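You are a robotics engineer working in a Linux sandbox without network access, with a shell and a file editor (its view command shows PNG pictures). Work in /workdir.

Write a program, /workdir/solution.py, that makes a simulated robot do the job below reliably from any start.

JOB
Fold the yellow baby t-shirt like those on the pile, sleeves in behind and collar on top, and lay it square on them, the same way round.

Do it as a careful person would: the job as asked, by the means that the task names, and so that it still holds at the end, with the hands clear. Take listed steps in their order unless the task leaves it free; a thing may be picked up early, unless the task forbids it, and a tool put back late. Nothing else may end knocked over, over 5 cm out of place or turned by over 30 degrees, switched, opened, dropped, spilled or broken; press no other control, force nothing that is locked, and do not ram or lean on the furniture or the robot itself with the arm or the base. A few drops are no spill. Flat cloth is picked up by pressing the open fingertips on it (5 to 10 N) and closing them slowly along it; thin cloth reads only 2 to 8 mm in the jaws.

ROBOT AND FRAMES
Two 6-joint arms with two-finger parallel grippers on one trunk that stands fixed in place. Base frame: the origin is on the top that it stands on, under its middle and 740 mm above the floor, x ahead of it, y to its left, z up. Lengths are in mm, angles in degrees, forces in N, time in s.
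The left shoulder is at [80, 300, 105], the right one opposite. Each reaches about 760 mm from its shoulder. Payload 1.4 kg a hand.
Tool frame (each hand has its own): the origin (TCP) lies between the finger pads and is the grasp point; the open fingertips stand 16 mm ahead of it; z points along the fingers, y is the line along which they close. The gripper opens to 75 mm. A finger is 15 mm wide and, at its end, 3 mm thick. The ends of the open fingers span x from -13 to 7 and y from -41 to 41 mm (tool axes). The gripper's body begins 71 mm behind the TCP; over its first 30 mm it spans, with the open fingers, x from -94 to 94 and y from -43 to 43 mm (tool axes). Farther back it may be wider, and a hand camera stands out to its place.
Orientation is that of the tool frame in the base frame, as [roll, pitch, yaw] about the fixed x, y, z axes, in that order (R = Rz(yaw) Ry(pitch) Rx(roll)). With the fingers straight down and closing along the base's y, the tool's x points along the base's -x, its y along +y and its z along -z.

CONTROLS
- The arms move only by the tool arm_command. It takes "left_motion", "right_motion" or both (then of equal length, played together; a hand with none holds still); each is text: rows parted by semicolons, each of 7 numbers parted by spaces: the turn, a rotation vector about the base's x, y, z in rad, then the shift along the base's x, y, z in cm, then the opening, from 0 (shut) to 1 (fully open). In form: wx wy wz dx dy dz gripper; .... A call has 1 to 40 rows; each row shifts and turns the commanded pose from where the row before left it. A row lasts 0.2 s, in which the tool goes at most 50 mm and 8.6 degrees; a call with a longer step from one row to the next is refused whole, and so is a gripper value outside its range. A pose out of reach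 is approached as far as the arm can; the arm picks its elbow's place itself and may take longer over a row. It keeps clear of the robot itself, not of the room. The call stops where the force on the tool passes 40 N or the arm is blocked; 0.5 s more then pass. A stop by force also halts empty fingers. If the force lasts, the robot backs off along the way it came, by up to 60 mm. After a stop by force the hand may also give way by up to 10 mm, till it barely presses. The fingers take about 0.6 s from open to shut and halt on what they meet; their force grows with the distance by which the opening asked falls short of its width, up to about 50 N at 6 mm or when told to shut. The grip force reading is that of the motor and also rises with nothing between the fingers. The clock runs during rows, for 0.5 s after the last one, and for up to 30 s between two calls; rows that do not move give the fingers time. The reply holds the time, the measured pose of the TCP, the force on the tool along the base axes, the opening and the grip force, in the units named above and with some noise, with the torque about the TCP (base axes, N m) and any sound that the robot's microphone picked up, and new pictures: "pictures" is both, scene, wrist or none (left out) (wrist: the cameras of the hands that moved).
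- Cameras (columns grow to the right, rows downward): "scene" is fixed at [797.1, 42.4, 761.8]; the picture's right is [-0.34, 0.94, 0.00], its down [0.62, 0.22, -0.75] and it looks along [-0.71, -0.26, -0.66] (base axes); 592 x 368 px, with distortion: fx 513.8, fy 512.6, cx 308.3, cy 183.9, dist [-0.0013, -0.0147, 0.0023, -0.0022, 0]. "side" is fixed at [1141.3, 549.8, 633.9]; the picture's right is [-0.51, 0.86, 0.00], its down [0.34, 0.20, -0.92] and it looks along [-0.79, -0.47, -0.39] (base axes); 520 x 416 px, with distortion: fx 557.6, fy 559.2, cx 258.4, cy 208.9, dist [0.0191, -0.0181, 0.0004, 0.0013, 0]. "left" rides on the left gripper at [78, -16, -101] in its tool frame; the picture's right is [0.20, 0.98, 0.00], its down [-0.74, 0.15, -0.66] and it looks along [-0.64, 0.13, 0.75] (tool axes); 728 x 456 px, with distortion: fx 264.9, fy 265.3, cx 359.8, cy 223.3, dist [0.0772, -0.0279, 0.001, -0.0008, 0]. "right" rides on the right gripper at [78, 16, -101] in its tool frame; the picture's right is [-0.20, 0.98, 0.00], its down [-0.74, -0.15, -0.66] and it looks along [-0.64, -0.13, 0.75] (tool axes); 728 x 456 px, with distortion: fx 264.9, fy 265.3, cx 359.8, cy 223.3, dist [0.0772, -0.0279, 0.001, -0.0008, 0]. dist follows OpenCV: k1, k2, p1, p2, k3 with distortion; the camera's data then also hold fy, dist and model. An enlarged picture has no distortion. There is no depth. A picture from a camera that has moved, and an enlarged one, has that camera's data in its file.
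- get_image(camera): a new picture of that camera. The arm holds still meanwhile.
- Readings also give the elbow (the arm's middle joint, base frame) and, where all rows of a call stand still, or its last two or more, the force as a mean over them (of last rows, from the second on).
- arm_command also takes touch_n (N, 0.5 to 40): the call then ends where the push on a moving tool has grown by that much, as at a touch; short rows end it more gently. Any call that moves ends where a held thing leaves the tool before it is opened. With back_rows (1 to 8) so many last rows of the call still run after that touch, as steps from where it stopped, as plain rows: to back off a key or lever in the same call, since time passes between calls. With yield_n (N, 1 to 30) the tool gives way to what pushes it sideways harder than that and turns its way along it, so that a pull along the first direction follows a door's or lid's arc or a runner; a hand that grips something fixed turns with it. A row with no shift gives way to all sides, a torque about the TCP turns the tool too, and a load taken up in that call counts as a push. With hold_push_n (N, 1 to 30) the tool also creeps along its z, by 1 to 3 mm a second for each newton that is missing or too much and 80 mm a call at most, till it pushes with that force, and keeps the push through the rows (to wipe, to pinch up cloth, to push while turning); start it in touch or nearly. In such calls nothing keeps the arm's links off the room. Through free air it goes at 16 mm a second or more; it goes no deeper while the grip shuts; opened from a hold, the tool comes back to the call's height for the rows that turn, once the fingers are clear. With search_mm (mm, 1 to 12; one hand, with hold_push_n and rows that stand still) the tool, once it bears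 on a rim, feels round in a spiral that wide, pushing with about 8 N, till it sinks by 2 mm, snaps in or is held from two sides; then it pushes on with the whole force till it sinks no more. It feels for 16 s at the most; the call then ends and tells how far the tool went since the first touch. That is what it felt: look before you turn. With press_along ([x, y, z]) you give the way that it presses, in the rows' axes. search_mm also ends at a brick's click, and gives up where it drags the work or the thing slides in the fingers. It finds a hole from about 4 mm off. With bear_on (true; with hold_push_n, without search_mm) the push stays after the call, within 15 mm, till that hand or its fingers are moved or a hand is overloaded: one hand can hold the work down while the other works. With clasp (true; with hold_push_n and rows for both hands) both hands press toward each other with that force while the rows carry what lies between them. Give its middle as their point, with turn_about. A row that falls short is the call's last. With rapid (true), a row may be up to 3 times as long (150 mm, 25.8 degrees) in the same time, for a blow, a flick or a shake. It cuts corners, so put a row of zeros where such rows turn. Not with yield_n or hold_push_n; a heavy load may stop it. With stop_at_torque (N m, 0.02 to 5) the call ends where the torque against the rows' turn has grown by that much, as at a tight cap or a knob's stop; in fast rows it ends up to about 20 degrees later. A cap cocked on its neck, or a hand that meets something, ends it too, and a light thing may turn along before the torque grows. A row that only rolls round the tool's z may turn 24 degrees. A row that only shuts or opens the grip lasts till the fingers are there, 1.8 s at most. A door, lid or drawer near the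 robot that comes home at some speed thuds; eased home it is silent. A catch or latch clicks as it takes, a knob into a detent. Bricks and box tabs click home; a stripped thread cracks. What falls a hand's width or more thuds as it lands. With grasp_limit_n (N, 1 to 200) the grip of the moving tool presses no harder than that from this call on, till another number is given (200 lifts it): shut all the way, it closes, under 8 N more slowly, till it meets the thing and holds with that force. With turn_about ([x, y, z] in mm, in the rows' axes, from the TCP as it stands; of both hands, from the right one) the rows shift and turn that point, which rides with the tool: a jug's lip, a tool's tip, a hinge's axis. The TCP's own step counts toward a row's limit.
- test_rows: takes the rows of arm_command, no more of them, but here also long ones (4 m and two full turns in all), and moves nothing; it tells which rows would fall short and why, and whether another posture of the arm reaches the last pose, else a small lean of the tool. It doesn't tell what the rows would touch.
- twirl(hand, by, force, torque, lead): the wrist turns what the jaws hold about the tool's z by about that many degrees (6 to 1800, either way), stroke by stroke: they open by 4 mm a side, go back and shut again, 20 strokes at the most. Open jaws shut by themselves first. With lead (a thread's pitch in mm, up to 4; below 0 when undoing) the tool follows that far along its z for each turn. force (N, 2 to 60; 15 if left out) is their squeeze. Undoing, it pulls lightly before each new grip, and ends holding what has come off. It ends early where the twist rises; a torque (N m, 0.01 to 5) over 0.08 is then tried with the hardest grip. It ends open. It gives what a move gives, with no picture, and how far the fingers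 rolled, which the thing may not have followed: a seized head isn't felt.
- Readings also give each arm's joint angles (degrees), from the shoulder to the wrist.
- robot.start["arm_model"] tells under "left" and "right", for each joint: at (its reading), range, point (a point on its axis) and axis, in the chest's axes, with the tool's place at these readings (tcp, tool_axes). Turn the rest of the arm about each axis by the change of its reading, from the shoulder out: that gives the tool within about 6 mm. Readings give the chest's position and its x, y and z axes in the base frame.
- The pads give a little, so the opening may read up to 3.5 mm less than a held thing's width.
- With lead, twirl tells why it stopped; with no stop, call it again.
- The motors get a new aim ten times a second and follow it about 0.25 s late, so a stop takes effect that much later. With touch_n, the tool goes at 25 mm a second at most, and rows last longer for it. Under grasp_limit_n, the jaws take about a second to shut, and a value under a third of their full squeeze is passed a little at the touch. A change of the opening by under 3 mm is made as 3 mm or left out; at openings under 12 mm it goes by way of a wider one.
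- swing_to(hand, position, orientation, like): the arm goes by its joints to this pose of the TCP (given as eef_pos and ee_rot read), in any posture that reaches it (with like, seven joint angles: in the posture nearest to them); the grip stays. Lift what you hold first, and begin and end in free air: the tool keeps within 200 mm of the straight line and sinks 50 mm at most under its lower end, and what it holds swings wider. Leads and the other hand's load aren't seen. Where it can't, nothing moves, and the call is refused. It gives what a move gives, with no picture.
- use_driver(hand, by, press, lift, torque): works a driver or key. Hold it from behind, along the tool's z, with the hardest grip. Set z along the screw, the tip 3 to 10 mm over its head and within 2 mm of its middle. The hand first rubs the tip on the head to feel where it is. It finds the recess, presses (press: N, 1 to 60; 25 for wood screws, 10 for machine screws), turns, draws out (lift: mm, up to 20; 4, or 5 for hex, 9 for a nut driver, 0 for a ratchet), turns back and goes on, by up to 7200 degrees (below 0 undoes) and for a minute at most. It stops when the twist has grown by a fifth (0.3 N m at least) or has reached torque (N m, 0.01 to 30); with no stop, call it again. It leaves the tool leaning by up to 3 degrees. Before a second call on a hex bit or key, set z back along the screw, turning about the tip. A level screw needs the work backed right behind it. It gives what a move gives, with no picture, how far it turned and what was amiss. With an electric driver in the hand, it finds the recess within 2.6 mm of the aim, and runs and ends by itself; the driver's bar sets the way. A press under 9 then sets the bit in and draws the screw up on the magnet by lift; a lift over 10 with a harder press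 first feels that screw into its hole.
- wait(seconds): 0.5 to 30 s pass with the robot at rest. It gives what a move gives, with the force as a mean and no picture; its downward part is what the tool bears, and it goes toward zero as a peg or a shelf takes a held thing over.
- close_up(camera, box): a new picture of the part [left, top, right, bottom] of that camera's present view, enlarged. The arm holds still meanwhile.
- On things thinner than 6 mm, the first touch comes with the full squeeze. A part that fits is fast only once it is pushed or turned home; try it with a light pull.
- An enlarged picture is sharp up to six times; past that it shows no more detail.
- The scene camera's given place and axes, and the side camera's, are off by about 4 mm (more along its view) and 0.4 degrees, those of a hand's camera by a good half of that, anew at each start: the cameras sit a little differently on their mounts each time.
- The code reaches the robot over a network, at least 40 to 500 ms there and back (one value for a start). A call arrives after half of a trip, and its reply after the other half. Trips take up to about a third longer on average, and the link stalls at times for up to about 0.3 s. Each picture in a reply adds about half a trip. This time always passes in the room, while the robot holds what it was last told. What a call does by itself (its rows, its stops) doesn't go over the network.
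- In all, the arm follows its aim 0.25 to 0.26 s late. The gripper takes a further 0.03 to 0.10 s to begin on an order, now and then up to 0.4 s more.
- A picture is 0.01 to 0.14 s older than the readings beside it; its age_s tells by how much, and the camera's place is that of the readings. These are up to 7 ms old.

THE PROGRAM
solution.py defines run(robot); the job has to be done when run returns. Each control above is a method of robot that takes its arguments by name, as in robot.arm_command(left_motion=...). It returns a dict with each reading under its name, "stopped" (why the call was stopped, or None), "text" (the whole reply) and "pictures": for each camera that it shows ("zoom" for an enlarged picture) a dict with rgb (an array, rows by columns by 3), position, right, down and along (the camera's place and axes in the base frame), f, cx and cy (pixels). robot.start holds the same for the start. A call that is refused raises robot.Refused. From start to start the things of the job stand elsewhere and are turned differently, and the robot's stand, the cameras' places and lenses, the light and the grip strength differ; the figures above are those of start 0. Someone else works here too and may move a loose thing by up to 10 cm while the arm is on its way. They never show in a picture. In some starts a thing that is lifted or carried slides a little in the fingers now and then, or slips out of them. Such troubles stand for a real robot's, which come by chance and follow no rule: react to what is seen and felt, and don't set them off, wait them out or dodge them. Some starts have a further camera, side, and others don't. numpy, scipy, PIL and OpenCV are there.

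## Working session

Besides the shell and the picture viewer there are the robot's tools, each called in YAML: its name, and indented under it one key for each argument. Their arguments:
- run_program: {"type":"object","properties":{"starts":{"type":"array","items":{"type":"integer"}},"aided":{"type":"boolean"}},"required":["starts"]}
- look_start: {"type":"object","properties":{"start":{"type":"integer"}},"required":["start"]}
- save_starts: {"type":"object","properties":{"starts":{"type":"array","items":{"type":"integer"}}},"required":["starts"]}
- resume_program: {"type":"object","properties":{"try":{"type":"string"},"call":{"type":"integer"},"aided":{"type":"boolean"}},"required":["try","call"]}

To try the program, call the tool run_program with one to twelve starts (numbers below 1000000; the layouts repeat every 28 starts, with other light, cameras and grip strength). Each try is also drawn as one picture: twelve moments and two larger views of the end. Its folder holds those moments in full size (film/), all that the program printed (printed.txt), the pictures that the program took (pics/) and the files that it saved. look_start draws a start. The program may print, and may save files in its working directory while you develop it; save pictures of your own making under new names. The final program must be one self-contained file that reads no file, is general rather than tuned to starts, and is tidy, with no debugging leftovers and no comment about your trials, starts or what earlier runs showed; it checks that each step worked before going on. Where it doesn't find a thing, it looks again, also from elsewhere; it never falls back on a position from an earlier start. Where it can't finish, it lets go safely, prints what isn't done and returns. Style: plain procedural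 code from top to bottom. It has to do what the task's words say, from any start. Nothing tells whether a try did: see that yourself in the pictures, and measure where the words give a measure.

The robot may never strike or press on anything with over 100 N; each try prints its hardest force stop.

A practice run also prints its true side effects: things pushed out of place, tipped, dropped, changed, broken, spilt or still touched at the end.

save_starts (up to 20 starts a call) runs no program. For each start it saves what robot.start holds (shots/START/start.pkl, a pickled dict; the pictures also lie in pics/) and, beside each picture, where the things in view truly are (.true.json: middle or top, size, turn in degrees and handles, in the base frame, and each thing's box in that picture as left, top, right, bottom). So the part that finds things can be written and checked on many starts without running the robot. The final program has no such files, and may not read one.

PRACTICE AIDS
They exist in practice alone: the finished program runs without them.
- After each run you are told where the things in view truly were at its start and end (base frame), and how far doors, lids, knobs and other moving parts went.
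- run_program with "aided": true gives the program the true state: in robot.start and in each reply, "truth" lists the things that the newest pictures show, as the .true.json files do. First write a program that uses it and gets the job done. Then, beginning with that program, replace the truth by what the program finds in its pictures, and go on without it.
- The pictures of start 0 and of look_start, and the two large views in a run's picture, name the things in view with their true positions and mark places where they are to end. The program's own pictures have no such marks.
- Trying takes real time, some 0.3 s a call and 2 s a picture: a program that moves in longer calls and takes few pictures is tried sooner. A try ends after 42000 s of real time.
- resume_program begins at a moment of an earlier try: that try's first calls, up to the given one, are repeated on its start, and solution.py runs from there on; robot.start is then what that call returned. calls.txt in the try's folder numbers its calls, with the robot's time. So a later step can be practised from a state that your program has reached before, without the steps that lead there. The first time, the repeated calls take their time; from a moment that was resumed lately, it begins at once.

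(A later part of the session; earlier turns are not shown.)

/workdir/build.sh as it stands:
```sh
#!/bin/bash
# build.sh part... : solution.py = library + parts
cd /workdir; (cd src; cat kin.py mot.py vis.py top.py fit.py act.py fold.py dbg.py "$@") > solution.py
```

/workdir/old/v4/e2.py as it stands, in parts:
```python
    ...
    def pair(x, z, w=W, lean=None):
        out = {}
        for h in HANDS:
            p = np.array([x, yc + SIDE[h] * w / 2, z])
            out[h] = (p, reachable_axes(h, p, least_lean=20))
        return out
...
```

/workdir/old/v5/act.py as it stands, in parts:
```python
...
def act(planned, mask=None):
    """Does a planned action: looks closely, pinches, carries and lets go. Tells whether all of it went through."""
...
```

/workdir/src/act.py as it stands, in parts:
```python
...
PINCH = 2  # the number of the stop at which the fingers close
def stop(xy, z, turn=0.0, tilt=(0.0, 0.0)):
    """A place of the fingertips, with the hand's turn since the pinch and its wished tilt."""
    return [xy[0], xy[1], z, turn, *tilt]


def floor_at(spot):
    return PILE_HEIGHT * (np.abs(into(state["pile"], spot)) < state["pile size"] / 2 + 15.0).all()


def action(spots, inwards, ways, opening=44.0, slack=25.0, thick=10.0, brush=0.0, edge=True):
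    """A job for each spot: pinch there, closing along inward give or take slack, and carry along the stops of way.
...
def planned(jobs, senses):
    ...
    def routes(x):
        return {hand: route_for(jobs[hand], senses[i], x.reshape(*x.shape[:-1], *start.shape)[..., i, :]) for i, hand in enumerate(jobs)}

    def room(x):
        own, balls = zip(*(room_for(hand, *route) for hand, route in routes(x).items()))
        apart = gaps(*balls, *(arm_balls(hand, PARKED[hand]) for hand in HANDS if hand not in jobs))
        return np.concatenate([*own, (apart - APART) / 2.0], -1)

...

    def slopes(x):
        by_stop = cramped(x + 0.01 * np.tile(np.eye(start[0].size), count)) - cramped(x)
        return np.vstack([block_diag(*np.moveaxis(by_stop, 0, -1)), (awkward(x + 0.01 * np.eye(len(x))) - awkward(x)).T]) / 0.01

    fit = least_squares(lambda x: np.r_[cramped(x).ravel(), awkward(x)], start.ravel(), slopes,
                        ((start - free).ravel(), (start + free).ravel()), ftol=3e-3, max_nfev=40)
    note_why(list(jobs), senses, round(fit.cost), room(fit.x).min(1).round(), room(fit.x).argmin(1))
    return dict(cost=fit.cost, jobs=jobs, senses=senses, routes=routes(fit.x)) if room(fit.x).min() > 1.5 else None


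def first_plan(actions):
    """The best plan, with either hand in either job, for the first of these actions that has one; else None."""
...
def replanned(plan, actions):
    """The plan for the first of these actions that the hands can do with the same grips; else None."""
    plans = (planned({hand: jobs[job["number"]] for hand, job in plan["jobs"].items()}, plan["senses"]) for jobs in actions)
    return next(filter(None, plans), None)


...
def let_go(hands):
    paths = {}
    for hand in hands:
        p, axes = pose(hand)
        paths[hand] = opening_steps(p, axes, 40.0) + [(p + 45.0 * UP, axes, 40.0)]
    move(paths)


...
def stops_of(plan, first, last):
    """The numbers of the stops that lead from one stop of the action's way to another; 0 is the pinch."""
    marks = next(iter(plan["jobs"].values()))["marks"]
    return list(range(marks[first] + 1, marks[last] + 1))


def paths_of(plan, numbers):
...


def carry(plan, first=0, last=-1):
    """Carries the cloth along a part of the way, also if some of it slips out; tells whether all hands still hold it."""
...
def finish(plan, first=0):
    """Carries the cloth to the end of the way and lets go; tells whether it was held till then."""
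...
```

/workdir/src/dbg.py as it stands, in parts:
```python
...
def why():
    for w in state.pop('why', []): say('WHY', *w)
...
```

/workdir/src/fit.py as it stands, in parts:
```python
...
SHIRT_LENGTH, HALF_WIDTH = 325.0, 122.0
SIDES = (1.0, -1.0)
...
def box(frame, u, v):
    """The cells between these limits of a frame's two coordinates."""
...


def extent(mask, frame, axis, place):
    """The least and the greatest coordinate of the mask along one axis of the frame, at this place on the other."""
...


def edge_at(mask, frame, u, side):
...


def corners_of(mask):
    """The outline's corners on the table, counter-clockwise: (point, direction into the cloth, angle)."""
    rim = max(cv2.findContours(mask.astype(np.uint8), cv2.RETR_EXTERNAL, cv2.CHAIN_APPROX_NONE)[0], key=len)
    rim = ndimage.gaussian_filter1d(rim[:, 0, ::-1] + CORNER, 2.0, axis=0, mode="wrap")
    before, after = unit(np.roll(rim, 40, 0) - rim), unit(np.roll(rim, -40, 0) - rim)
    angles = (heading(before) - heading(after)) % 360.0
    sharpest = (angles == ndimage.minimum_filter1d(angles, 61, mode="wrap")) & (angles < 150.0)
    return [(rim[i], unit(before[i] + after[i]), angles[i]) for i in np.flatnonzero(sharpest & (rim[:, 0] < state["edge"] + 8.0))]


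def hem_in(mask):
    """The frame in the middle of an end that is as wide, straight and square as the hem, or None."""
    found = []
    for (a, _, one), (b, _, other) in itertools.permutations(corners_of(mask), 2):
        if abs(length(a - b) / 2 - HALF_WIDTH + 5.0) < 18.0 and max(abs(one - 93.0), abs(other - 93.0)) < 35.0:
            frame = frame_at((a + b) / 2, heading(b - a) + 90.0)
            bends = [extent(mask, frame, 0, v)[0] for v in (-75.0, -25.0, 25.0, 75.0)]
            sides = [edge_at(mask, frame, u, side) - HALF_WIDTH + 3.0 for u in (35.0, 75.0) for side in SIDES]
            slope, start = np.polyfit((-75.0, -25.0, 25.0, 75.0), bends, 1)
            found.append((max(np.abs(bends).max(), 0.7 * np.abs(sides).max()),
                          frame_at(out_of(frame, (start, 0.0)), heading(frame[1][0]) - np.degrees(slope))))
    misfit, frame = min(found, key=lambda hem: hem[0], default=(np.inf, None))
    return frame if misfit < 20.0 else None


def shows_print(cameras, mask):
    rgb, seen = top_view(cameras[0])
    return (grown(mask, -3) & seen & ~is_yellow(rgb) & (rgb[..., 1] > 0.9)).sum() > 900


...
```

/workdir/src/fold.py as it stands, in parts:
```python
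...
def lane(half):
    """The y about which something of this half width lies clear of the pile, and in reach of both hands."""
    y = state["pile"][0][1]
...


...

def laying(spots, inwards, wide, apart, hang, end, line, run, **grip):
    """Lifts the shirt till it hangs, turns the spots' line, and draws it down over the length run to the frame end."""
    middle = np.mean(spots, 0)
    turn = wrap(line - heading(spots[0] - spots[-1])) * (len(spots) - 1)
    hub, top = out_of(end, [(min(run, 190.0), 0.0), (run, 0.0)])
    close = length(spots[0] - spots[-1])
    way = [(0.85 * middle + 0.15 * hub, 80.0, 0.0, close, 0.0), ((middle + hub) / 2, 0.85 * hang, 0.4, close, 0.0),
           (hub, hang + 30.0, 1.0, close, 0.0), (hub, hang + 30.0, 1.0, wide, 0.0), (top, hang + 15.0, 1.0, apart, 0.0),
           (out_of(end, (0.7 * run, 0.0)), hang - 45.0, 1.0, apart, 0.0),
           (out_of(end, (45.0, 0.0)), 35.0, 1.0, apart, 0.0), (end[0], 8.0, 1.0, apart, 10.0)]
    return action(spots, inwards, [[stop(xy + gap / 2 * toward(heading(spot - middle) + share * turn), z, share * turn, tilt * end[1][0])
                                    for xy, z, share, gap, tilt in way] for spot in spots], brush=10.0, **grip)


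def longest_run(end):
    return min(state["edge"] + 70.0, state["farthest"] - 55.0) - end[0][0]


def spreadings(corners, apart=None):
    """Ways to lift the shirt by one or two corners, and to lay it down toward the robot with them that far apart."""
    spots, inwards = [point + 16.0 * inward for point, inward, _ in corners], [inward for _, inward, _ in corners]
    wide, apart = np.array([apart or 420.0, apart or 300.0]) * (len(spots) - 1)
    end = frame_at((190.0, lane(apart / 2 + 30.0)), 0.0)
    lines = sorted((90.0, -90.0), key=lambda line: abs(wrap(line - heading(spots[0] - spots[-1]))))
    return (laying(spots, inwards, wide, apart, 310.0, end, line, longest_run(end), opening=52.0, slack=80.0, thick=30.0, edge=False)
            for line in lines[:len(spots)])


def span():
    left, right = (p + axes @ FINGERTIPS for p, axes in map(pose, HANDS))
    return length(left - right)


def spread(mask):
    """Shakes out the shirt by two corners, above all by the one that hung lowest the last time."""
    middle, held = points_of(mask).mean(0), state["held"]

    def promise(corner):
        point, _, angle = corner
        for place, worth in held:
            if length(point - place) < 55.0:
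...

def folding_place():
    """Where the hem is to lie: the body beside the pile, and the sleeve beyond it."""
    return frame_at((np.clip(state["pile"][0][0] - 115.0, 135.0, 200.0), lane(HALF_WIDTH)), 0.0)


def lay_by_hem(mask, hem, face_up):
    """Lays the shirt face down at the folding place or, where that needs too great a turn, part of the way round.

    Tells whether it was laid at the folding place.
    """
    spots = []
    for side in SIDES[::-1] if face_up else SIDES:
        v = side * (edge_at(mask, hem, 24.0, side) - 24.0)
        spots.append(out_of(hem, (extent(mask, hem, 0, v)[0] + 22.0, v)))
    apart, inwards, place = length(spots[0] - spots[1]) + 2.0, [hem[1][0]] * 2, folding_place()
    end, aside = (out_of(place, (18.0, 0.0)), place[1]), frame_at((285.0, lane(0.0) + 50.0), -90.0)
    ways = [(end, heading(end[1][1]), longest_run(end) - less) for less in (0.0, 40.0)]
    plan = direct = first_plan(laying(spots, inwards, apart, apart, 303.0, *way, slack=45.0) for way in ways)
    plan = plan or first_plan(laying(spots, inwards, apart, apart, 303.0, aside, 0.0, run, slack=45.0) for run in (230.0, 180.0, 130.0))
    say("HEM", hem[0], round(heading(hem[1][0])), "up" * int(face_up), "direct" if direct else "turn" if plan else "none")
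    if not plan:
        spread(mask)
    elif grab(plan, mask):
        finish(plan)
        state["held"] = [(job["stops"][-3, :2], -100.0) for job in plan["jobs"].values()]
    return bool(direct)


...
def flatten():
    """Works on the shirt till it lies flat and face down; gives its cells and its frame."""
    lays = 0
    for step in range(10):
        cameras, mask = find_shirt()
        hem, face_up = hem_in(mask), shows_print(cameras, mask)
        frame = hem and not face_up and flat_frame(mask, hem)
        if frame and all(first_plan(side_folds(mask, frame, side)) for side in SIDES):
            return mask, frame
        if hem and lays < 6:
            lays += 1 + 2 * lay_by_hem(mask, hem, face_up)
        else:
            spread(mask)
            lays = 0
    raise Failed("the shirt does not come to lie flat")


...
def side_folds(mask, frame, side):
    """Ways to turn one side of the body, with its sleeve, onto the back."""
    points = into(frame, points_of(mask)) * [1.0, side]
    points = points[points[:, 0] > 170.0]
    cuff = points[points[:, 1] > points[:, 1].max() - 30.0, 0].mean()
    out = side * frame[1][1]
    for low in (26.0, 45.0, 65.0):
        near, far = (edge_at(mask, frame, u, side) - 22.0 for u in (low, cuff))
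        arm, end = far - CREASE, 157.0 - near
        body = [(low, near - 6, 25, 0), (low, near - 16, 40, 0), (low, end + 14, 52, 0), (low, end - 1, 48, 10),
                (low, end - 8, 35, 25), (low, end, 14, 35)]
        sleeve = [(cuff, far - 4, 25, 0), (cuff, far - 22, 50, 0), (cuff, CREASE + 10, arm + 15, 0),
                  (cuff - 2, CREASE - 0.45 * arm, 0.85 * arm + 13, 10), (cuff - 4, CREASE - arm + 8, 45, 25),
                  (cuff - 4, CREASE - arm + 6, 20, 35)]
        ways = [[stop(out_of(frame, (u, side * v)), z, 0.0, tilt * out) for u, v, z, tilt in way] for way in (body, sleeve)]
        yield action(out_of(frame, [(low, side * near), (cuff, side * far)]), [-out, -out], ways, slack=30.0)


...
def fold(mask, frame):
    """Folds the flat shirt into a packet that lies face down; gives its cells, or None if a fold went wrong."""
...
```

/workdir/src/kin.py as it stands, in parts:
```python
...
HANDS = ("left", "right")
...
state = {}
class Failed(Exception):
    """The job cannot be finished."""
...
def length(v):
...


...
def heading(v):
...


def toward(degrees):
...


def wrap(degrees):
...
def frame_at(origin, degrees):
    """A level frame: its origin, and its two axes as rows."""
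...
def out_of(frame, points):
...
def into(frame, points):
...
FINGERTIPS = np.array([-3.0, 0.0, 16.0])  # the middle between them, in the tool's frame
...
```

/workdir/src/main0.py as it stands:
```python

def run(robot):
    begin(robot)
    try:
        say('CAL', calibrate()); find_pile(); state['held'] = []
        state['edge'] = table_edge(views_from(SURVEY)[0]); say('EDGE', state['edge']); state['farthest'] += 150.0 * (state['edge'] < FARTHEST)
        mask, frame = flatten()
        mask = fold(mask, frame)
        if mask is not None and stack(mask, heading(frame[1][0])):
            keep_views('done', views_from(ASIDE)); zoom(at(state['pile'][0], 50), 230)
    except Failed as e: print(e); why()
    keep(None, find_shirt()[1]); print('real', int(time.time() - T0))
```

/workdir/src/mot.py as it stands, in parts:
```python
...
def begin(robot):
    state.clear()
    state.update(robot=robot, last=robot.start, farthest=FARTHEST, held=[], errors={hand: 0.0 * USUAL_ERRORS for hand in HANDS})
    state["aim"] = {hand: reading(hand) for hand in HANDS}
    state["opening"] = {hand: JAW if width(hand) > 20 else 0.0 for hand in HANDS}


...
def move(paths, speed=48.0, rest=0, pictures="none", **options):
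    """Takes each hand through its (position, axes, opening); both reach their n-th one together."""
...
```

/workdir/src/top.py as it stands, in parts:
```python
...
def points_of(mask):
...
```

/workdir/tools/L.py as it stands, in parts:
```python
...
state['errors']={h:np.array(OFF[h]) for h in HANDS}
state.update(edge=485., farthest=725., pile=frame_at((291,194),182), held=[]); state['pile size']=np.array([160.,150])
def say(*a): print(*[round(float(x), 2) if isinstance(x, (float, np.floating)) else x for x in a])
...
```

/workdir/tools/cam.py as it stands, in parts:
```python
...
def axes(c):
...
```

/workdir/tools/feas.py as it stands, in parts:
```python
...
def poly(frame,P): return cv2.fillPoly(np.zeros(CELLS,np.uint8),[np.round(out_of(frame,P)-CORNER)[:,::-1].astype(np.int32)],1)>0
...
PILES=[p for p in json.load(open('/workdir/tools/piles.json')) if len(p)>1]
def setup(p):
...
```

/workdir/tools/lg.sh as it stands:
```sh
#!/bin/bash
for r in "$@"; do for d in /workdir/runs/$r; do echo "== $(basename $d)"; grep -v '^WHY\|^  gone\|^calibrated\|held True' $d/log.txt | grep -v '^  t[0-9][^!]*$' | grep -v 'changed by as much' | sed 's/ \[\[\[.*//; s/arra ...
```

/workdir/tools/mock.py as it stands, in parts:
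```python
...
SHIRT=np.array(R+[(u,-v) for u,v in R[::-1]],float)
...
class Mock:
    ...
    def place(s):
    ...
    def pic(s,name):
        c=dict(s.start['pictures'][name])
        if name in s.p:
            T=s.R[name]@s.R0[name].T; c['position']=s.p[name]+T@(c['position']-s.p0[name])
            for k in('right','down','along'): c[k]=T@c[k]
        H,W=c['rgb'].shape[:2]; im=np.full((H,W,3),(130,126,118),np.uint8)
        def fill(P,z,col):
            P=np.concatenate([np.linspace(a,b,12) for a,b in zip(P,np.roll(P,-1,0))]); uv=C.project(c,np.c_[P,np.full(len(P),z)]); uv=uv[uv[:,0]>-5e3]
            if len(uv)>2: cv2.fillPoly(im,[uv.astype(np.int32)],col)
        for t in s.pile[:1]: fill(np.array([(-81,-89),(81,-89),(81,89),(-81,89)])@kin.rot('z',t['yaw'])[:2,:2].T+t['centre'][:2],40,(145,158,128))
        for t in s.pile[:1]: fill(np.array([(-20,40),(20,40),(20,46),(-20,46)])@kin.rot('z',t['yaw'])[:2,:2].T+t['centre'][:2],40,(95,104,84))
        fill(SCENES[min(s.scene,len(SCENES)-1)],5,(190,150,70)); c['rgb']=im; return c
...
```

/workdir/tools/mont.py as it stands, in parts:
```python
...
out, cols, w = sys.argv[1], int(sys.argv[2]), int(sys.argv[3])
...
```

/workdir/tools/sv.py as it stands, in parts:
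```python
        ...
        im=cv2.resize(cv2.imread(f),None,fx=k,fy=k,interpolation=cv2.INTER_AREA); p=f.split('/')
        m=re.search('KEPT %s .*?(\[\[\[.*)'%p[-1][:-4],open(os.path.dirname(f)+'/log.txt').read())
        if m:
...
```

View /workdir/view/a.png

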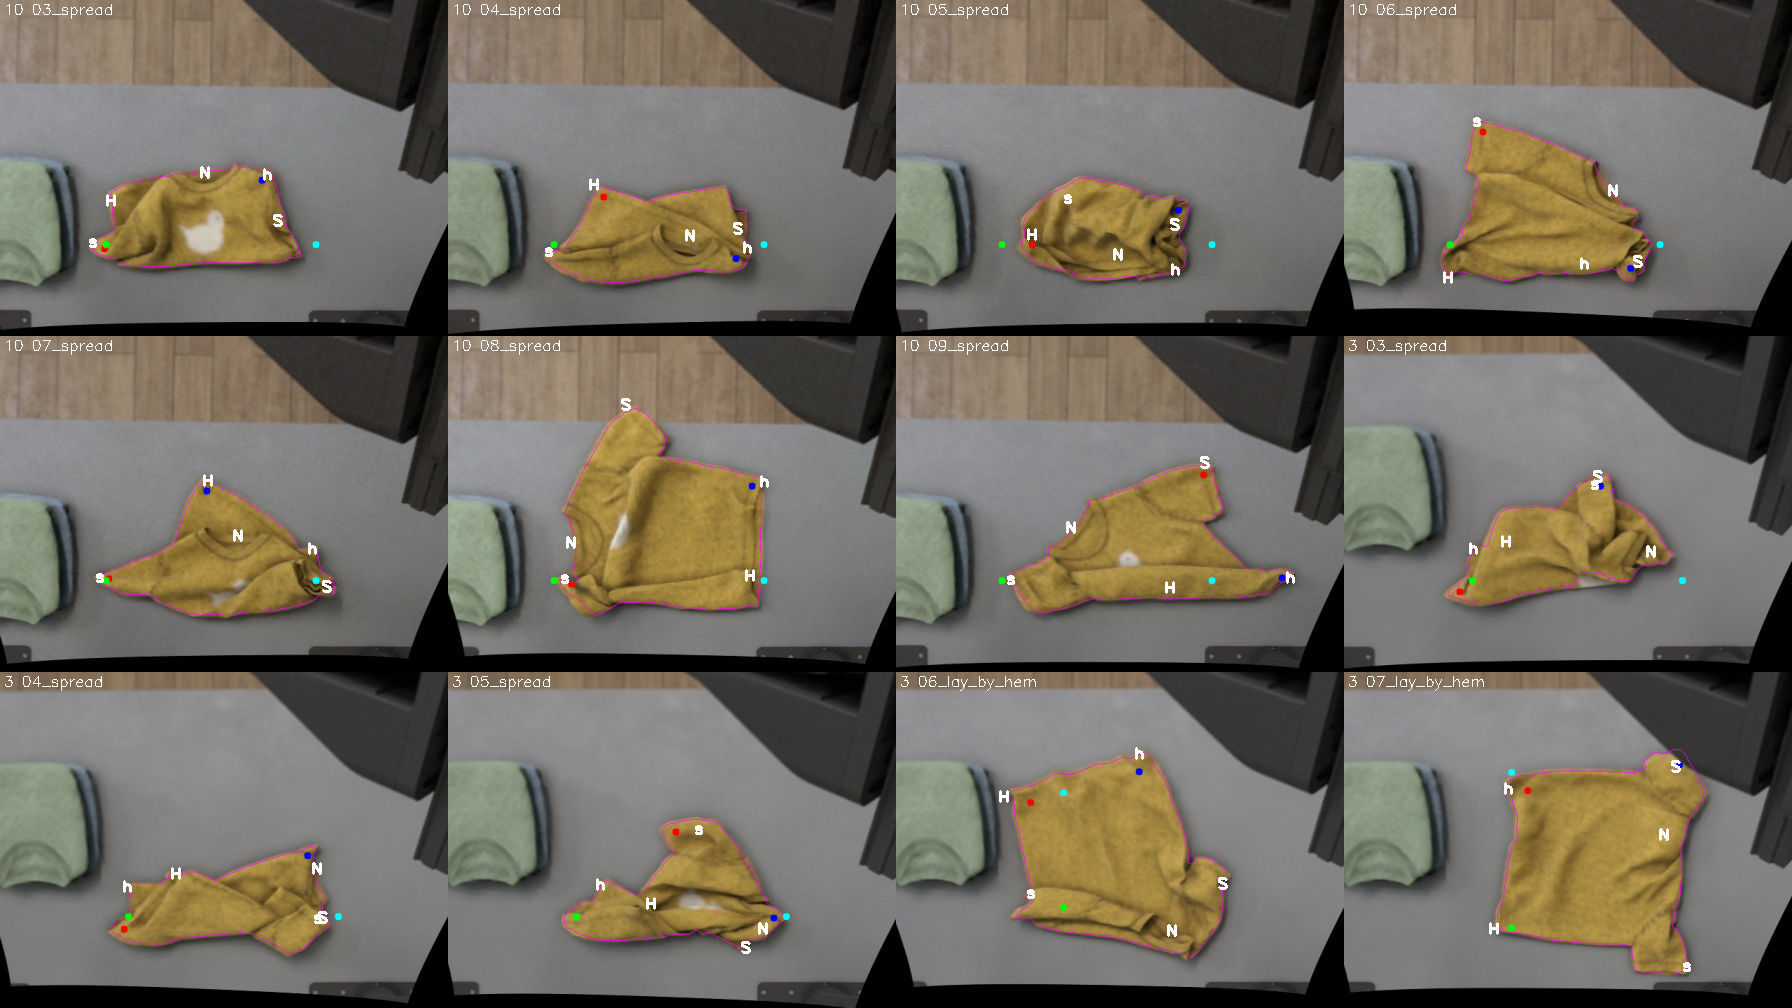

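```bash
cd /workdir
python3 - <<'E'
s=open('src/fold.py').read()
a=s.index('def laying'); b=s.index('def folding_place')
s=s[:a]+'''def laying(spots, inwards, wide, apart, hang, end, line, run, **grip):
    """Lifts the shirt till it hangs, turns the spots' line, and draws it down over the length run to the frame end."""
    middle = np.mean(spots, 0)
    turn = wrap(line - heading(spots[0] - spots[-1])) * (len(spots) - 1)
    hub = out_of(end, (np.clip(into(end, middle)[0], 130.0, 200.0), 0.0))
    close, low = length(spots[0] - spots[-1]), min(hang, run - 20.0)
    way = [(0.85 * middle + 0.15 * hub, 80.0, 0.0, close, 0.0), ((middle + hub) / 2, 0.85 * hang, 0.4, close, 0.0),
           (hub, hang + 30.0, 1.0, close, 0.0), (hub, hang + 30.0, 1.0, wide, 0.0)]
    way += [(out_of(end, (u, 0.0)), z, 1.0, apart, tilt) for u, z, tilt in (
        (run, hang + 15.0, 0.0), (0.75 * run, low - 40.0, 0.0), (40.0, 25.0, 10.0), (0.0, 14.0, 15.0))]
    return action(spots, inwards, [[stop(xy + gap / 2 * toward(heading(spot - middle) + share * turn), z, share * turn, tilt * end[1][0])
                                    for xy, z, share, gap, tilt in way] for spot in spots], brush=10.0, **grip)


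def aside():
    """Where a lay across the table ends, clear of the pile."""
    return frame_at((min(state["edge"] - 135.0, 310.0), lane(0.0) + 50.0), -90.0)


def spreadings(corners, apart=None):
    """Ways to lay the shirt across the table by one corner, or toward the robot by two that are held that far apart."""
    spots, inwards = [point + 16.0 * inward for point, inward, _ in corners], [inward for _, inward, _ in corners]
    if len(corners) == 1:
        ways = [(0.0, 0.0, 385.0, aside(), 0.0, run) for run in (430.0, 250.0)]
    else:
        wide, apart = apart or 410.0, apart or 330.0
        end = frame_at((190.0, lane(apart / 2 + 40.0)), 0.0)
        lines = sorted((90.0, -90.0), key=lambda line: abs(wrap(line - heading(spots[0] - spots[1]))))
        ways = [(wide, apart, 250.0 if apart > 300.0 else 290.0, end, line, 330.0) for line in lines]
    return (laying(spots, inwards, *way, opening=52.0, slack=80.0, thick=30.0, edge=False) for way in ways)


def span():
    left, right = (p + axes @ FINGERTIPS for p, axes in map(pose, HANDS))
    return length(left - right)


def spread(mask):
    """Opens the shirt out: by two corners if they lie far apart, else by the one that hung lowest the last time."""
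    held = state["held"] or [points_of(mask).mean(0)]
    corners = corners_of(mask & box(frame_at((0, 0), 0), (0, state["edge"]), (-900, 900)))
    corners.sort(key=lambda corner: -length(corner[0] - held).min())
    pairs = [pair for pair in itertools.combinations(corners, 2) if length(pair[0][0] - held).min() > 70.0
             and length(pair[0][0] - pair[1][0]) + mask.sum() / 400.0 > 430.0 - 25.0 * max(state["drags"] - 1, 0)]
    for chosen in sorted(pairs, key=lambda pair: -length(pair[0][0] - pair[1][0])) + list(zip(corners)):
        plan = first_plan(spreadings(chosen))
        if plan:
            break
    else:
        raise Failed("no corner of the shirt is in reach")
    say("SPREAD", [(c[0].round(), round(c[2])) for c in chosen], round(length(chosen[0][0] - chosen[-1][0])))
    state["drags"] = state["drags"] + 1 if len(chosen) == 1 else 0
    state["held"] = [point for point, _, _ in chosen]
    if not grab(plan, mask):
        return
    if len(chosen) == 2 and carry(plan, 0, 3):
        move(paths_of(plan, stops_of(plan, 3, 4)), speed=8.0, touch_n=6.0)
        say("  span", round(span()))
        plan = replanned(plan, spreadings(chosen, span() - 14.0))
    if not plan:
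        let_go(HANDS)
        return
    finish(plan, 4 * (len(chosen) - 1))
    state["held"] = [job["stops"][-3, :2] for job in plan["jobs"].values()]


'''+s[b:]
s=s.replace('''    end, aside = (out_of(place, (18.0, 0.0)), place[1]), frame_at((285.0, lane(0.0) + 50.0), -90.0)
    ways = [(end, heading(end[1][1]), longest_run(end) - less) for less in (0.0, 40.0)]
    plan = direct = first_plan(laying(spots, inwards, apart, 303.0, *way, slack=45.0) for way in ways)''','XX')
a=s.index('    end, aside = '); b=s.index('    say("HEM"')
s=s[:a]+'''    end = out_of(place, (18.0, 0.0)), place[1]
    plan = direct = first_plan(laying(spots, inwards, apart, apart, 303.0, end, 90.0, run, slack=45.0) for run in (368.0, 340.0))
    plan = plan or first_plan(laying(spots, inwards, apart, apart, 303.0, aside(), 0.0, run, slack=45.0) for run in (340.0, 290.0, 240.0, 190.0))
'''+s[b:]
s=s.replace('''state["held"] = [(job["stops"][-3, :2], -100.0) for job in plan["jobs"].values()]''','''state["held"] = [job["stops"][-3, :2] for job in plan["jobs"].values()]''')
s=s.replace("hem, face_up = hem_in(mask), shows","hem, face_up = hem_in(mask, state[\"held\"]), shows")
open('src/fold.py','w').write(s)
s=open('src/mot.py').read().replace("held=[], errors","held=[], drags=0, errors"); open('src/mot.py','w').write(s)
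s=open('src/fit.py').read()
a=s.index('def hem_in'); b=s.index('def shows_print')
s=s[:a]+'''def hem_in(mask, held):
    """The frame in the middle of an end that is as wide, straight and square as the hem, or None.

    An end between the places where the hands have let go needs to fit less well.
    """
    found = []
    for (a, _, one), (b, _, other) in itertools.permutations(corners_of(mask), 2):
        if abs(length(a - b) / 2 - HALF_WIDTH + 8.0) < 18.0 and max(abs(one - 93.0), abs(other - 93.0)) < 35.0:
            frame = frame_at((a + b) / 2, heading(b - a) + 90.0)
            bends = [extent(mask, frame, 0, v)[0] for v in (-75.0, -25.0, 25.0, 75.0)]
            sides = [edge_at(mask, frame, u, side) - HALF_WIDTH + 4.0 for u in (35.0, 75.0) for side in SIDES]
            slope, start = np.polyfit((-75.0, -25.0, 25.0, 75.0), bends, 1)
            known = len(held) == 2 and length(np.mean(held, 0) - frame[0]) < 50.0
            found.append((max(np.abs(bends).max(), 0.7 * np.abs(sides).max()) - 8.0 * known,
                          frame_at(out_of(frame, (start, 0.0)), heading(frame[1][0]) - np.degrees(slope))))
    misfit, frame = min(found, key=lambda hem: hem[0], default=(np.inf, None))
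    return frame if misfit < 20.0 and mask.sum() > 42000 else None


'''+s[b:]
s=s.replace(' for i in np.flatnonzero(sharpest & (rim[:, 0] < state["edge"] + 8.0))]',' for i in np.flatnonzero(sharpest & (rim[:, 0] < state["edge"] + 8.0))]')
open('src/fit.py','w').write(s)
s=open('src/act.py').read()
s=s.replace('''    return dict(cost=fit.cost, jobs=jobs, senses=senses, routes=routes(fit.x)) if room(fit.x).min() > 1.5 else None
''','''    for hand, (places, axes) in routes(fit.x).items():
        tips = [places[PINCH] + axes[PINCH] @ (FINGERTIPS + [0.0, side * jobs[hand]["opening"] / 2, 0.0]) for side in SIDES]
        if floor_at(tips[0][:2]) != floor_at(tips[1][:2]):
            return None
    return dict(cost=fit.cost, jobs=jobs, senses=senses, routes=routes(fit.x)) if room(fit.x).min() > 1.5 else None
''')
open('src/act.py','w').write(s)
s=open('src/main0.py').read().replace("print(e); why()","print(e)"); open('src/main0.py','w').write(s)
E
sed -i 's/farthest=725.,/farthest=725., drags=0,/' tools/L.py
cat > /tmp/f1.py <<'E'
exec(open('/workdir/tools/feas.py').read())
def grab(plan,mask): state['plan']=plan; return False
sp=spread
def spread(mask): state['plan']=None
say=lambda *a:None
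def c(plan):
    if not plan: return None
    j=next(iter(plan['jobs'].values())); return round(plan['cost']),int(length(j['stops'][j['marks'][5],:2]-j['stops'][-3,:2]))
for p in [PILES[i] for i in (0,3,7,10,12,25)]:
    setup(p); t=time.time(); F=folding_place(); out=[]
    H=frame_at((410,lane(200)),180); m=poly(H,SHIRT)
    for up in (True,False):
        d=lay_by_hem(m,H,up); out.append((d,c(state['plan'])))
    H=frame_at(out_of(aside(),(-18,0)),-90); m=poly(H,SHIRT)
    d=lay_by_hem(m,H,False); out.append((d,c(state['plan'])))
    m=poly(F,SHIRT)
    for up in (False,True):
        d=lay_by_hem(m,F,up); out.append((d,c(state['plan'])))
    A=(out_of(aside(),(380,0)),toward(90),60); B=(out_of(aside(),(-20,0)),toward(-90),60)
    print(p,out,c(first_plan(spreadings([A]))),c(first_plan(spreadings([A,B]))))
E
OPENBLAS_NUM_THREADS=1 python3 /tmp/f1.py | sed 's/True/D/g;s/False/t/g'; ./build.sh main0.py;  python3 tools/mock.py 6 10; python3 tools/mont.py view/a.png 4 480 shots/{0,3,5,8,10,12,14,26}/pics/*scene.png; ls view | head
```

```text
[0, 265, 149, 90] [(D, (32, 368)), (t, (36, 340)), (D, (35, 368)), (D, (71, 368)), (t, (82, 340))] (15, 430) (32, 330)
[3, 320, 184, 92] [(D, (26, 368)), (t, (35, 340)), (D, (34, 368)), (D, (25, 368)), (t, (41, 340))] (15, 430) (35, 330)
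[7, 125, -557, -89] [(D, (29, 368)), (t, (41, 340)), (D, (35, 368)), (t, None), (t, (105, 290))] (13, 430) (18, 330)
[10, 223, 217, 90] [(D, (29, 368)), (t, (44, 340)), (D, (41, 368)), (D, (137, 368)), (t, (89, 340))] (14, 430) (20, 330)
[12, 224, 141, 90] [(D, (35, 368)), (t, (42, 340)), (D, (44, 368)), (t, None), (t, None)] (14, 430) (33, 330)
[26, 328, 161, 92] [(D, (26, 368)), (t, (36, 340)), (D, (36, 368)), (D, (28, 368)), (t, (38, 340))] (15, 430) (32, 330)
WARN call 40 ('right', 'self') (1, 8, array([ 203., -307.,  117.]))
the shirt does not come to lie flat
real 20
mock 6 t 227 held 126 calls 77
real 34
mock 10 t 160 held 68 calls 55
a.png
b.png
m0.png
m1.png
m2.png
```

View /workdir/view/a.png

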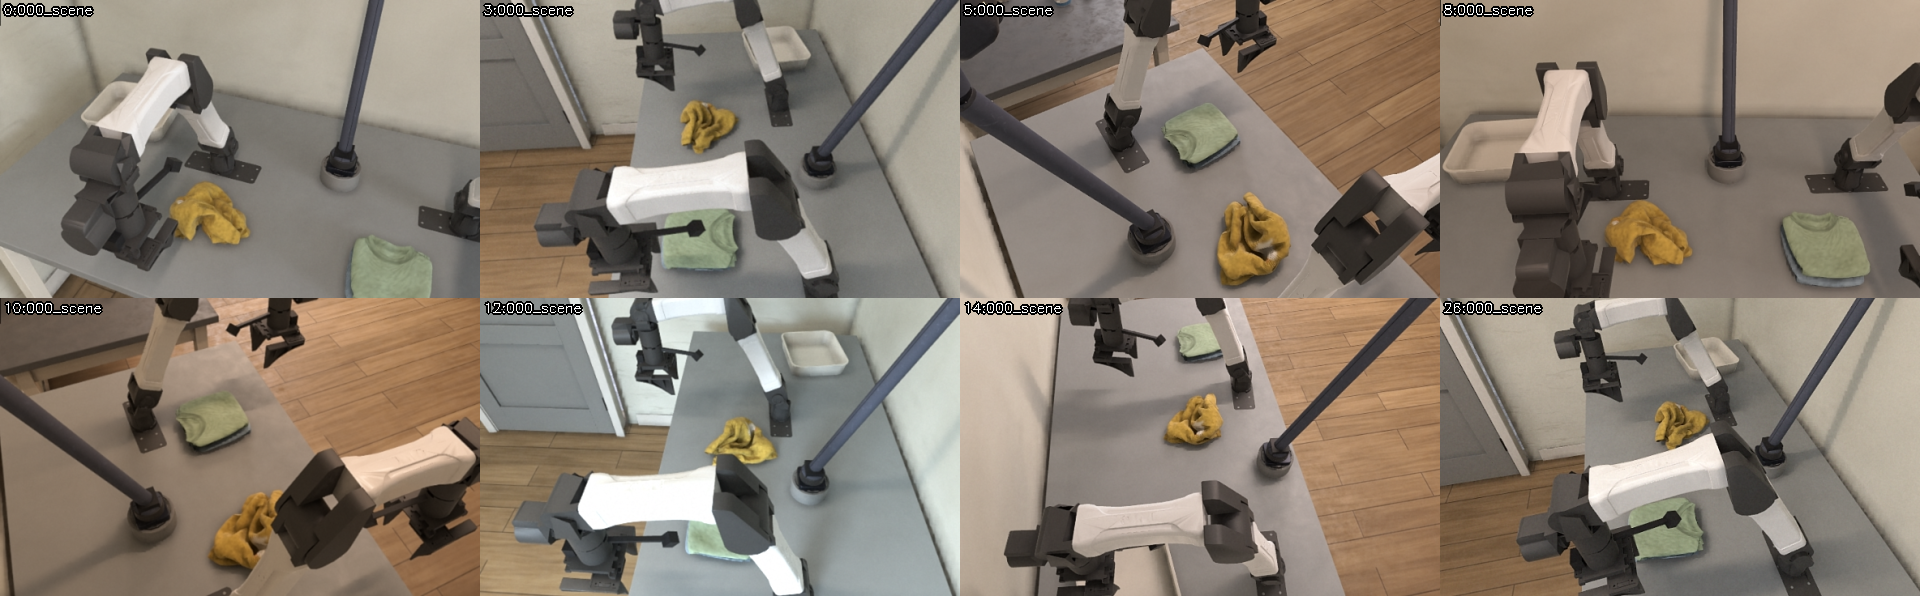

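```bash
cd /workdir; python3 - <<'E'
s=open('src/act.py').read()
s=s.replace('''(np.abs(into(state["pile"], spot)) < state["pile size"] / 2 + 15.0).all()''','''(length(np.maximum(np.abs(into(state["pile"], spot)) - state["pile size"] / 2 + 15.0, 0.0)) < 28.0)''')
open('src/act.py','w').write(s)
s=open('src/fold.py').read()
s=s.replace("lane(HALF_WIDTH)), 0.0)","max(lane(HALF_WIDTH + 12.0), -80.0)), 0.0)")
s=s.replace("for low in (26.0, 45.0, 65.0):","for low, opening in itertools.product((26.0, 45.0, 65.0), (44.0, 32.0)):").replace("[-out, -out], ways, slack=30.0)","[-out, -out], ways, opening, slack=30.0)")
s=s.replace("range(10):","range(8):")
open('src/fold.py','w').write(s)
E
sed -i 's/(-81,-89),(81,-89),(81,89),(-81,89)/(-74,-80),(74,-80),(74,80),(-74,80)/' tools/mock.py; ./build.sh main0.py;  python3 tools/mock.py 6
```

```text
real 15
mock 6 t 159 held 67 calls 54
```

run_program:
  starts: [1,5,13,18]
  aided: true

```text
start 1: the program ran to its end; ended at 263 s after 78 calls; force stops 0; side effects: none; picture: runs/048_start1/film.png
truly, at the start (base frame, mm): baby t-shirt middle [275.0, -188.0, 28.0], its own corners (two of the hem, then the upper outer ends) [[289.0, -161.0, 1.0], [252.0, -150.0, 1.0], [228.0, -229.0, 1.0], [308.0, -94.0, 24.0]], the middle of its top edge [350.0, -219.0, 8.0], 25% lying open; folded baby t-shirt middle [275.0, 183.0, 30.0], turned 97.0 degrees; folded baby t-shirt middle [278.0, 181.0, 10.0], turned 94.0 degrees
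truly, at the end (base frame, mm): baby t-shirt middle [298.0, -153.0, 5.0], its own corners (two of the hem, then the upper outer ends) [[179.0, 20.0, 7.0], [425.0, 17.0, 15.0], [427.0, -206.0, 1.0], [158.0, -226.0, 1.0]], the middle of its top edge [293.0, -310.0, 2.0], 89% lying open
the shirt does not come to lie flat
real 1465

start 5: the program ran to its end; ended at 237 s after 80 calls; force stops 0; side effects: none; picture: runs/048_start5/film.png
truly, at the start (base frame, mm): baby t-shirt middle [190.0, -110.0, 28.0], its own corners (two of the hem, then the upper outer ends) [[212.0, -88.0, 1.0], [180.0, -67.0, 1.0], [134.0, -135.0, 1.0], [250.0, -30.0, 24.0]], the middle of its top edge [253.0, -161.0, 8.0], 25% lying open; folded baby t-shirt middle [239.0, 199.0, 30.0], turned 91.0 degrees; folded baby t-shirt middle [242.0, 196.0, 10.0], turned 89.0 degrees
truly, at the end (base frame, mm): baby t-shirt middle [211.0, -67.0, 11.0], its own corners (two of the hem, then the upper outer ends) [[241.0, -237.0, 12.0], [289.0, -217.0, 10.0], [329.0, 54.0, 2.0], [235.0, 44.0, 15.0]], the middle of its top edge [204.0, 56.0, 9.0], 48% lying open
the shirt does not come to lie flat
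real 1291

start 13: the program ran to its end; ended at 221 s after 74 calls; force stops 0; side effects: none; picture: runs/048_start13/film.png
truly, at the start (base frame, mm): baby t-shirt middle [310.0, -201.0, 28.0], its own corners (two of the hem, then the upper outer ends) [[327.0, -175.0, 1.0], [291.0, -162.0, 1.0], [262.0, -239.0, 1.0], [350.0, -109.0, 24.0]], the middle of its top edge [384.0, -236.0, 8.0], 25% lying open; folded baby t-shirt middle [300.0, 166.0, 30.0], turned 94.0 degrees; folded baby t-shirt middle [304.0, 163.0, 10.0], turned 91.0 degrees
truly, at the end (base frame, mm): baby t-shirt middle [218.0, -107.0, 8.0], its own corners (two of the hem, then the upper outer ends) [[186.0, 89.0, 5.0], [283.0, -105.0, 6.0], [152.0, -305.0, 21.0], [345.0, 19.0, 3.0]], the middle of its top edge [318.0, -190.0, 3.0], 60% lying open; folded baby t-shirt middle [300.0, 166.0, 30.0], turned 94.0 degrees
the shirt does not come to lie flat
real 1195

start 18: the program ran to its end; ended at 235 s after 81 calls; force stops 0; side effects: none; picture: runs/048_start18/film.png
truly, at the start (base frame, mm): baby t-shirt middle [229.0, -177.0, 28.0], its own corners (two of the hem, then the upper outer ends) [[250.0, -154.0, 1.0], [216.0, -136.0, 1.0], [175.0, -207.0, 1.0], [283.0, -93.0, 24.0]], the middle of its top edge [296.0, -223.0, 8.0], 25% lying open; folded baby t-shirt middle [275.0, 144.0, 30.0], turned 87.0 degrees; folded baby t-shirt middle [278.0, 141.0, 10.0], turned 85.0 degrees
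truly, at the end (base frame, mm): baby t-shirt middle [326.0, -60.0, 11.0], its own corners (two of the hem, then the upper outer ends) [[169.0, -138.0, 9.0], [171.0, -69.0, 17.0], [390.0, 8.0, 26.0], [436.0, -96.0, 26.0]], the middle of its top edge [476.0, -59.0, -3.0], 45% lying open; folded baby t-shirt middle [275.0, 145.0, 30.0], turned 84.0 degrees
real 1218
```

```bash
cd /workdir; sed -i "s/re.search('KEPT/re.search(r'KEPT/" tools/sv.py; sed -i "s/'^WHY/'^KEPT\\\\|^CAL\\\\|^WHY/" tools/lg.sh; python3 tools/sv.py 6 0.5 '048_*'; tools/lg.sh '048_*'
```

```text
== 048_start1
PILE [278. 183.] -173.65 [158. 148.]
EDGE 492.0
SPREAD [(([ 309., -103.]), 104)] 0
SPREAD [(([ 193., -292.]), 67)] 0
SPREAD [(([ 228., -274.]), 103), (([346.,  57.]), 117)] 352
  span 368
SPREAD [(([264.,  37.]), 136), (([ 169., -318.]), 54)] 367
  span 377
SPREAD [(([ 330., -145.]), 98)] 0
SPREAD [(([ 179., -306.]), 104), (([305.,  28.]), 52)] 357
  span 374
SPREAD [(([ 419., -230.]), 97), (([148.,  29.]), 47)] 375
  span 400
  flat? [ 391. -117.] -170 widths [225. 235. 238. 266.] short [79. 98. 87. 96. 72.] sleeves [194. 201.]
HEM [ 391. -117.] -163  turn
== 048_start13
PILE [303. 170.] -176.52 [159. 148.]
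EDGE 505.0
SPREAD [(([ 353., -117.]), 91)] 0
SPREAD [(([ 185., -304.]), 61), (([327.,  34.]), 65)] 366
  span 360
SPREAD [(([ 351., -122.]), 100)] 0
SPREAD [(([ 239., -305.]), 80)] 0
SPREAD [(([ 201., -164.]), 94)] 0
SPREAD [(([ 212., -177.]), 112)] 0
SPREAD [(([ 361., -208.]), 88)] 0
SPREAD [(([ 243., -300.]), 71), (([312.,  24.]), 84)] 331
  span 367
== 048_start18
PILE [276. 145.] 177.32 [157. 147.]
EDGE 463.0
SPREAD [(([ 128., -235.]), 104)] 0
SPREAD [(([453.,  -7.]), 17)] 0
SPREAD [(([ 235., -220.]), 92)] 0
SPREAD [(([ 383., -159.]), 92)] 0
SPREAD [(([ 307., -320.]), 87), (([308.,  44.]), 59)] 363
  span 399
  flat? [ 376. -133.] -179 widths [244. 246. 249. 252.] short [78. 97. 88. 99. 80.] sleeves [206. 206.]
HEM [ 376. -135.] -178  turn
  flat? [310.  25.] -89 widths [251. 252. 253. 255.] short [-8. -9. -7. -6. -4.] sleeves [155. 166.]
HEM [307.  25.] -88  direct
  flat? [158. -73.] 4 widths [247. 250. 249. 246.] short [-0.  0.  0. -0. -0.] sleeves [148. 168.]
SIDE 1.0
  edges [62. 71. 76. 80. 81. 80. 81. 80.] [128. 126. 126. 125. 125. 143. 155. 166.] [ -5. 309.]
SIDE -1.0
  edges [62. 55. 54. 55. 56. 58. 58. 59.] [50. 60. 68. 74. 75. 75. 74. 70.] [ -5. 310.]
HALF
== 048_start5
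PILE [241. 199.] -179.55 [158. 147.]
EDGE 441.0
SPREAD [(([247., -29.]), 41)] 0
MISSED right
SPREAD [(([ 124., -172.]), 67)] 0
SPREAD [(([ 290., -290.]), 86)] 0
SPREAD [(([ 315., -247.]), 106)] 0
SPREAD [(([ 204., -176.]), 114)] 0
SPREAD [(([ 240., -167.]), 106), (([421.,  77.]), 120)] 303
  span 333
SPREAD [(([289.,  36.]), 134), (([ 179., -269.]), 83)] 324
  span 300
SPREAD [(([258.,  77.]), 134), (([ 173., -242.]), 91)] 330
  span 318
```

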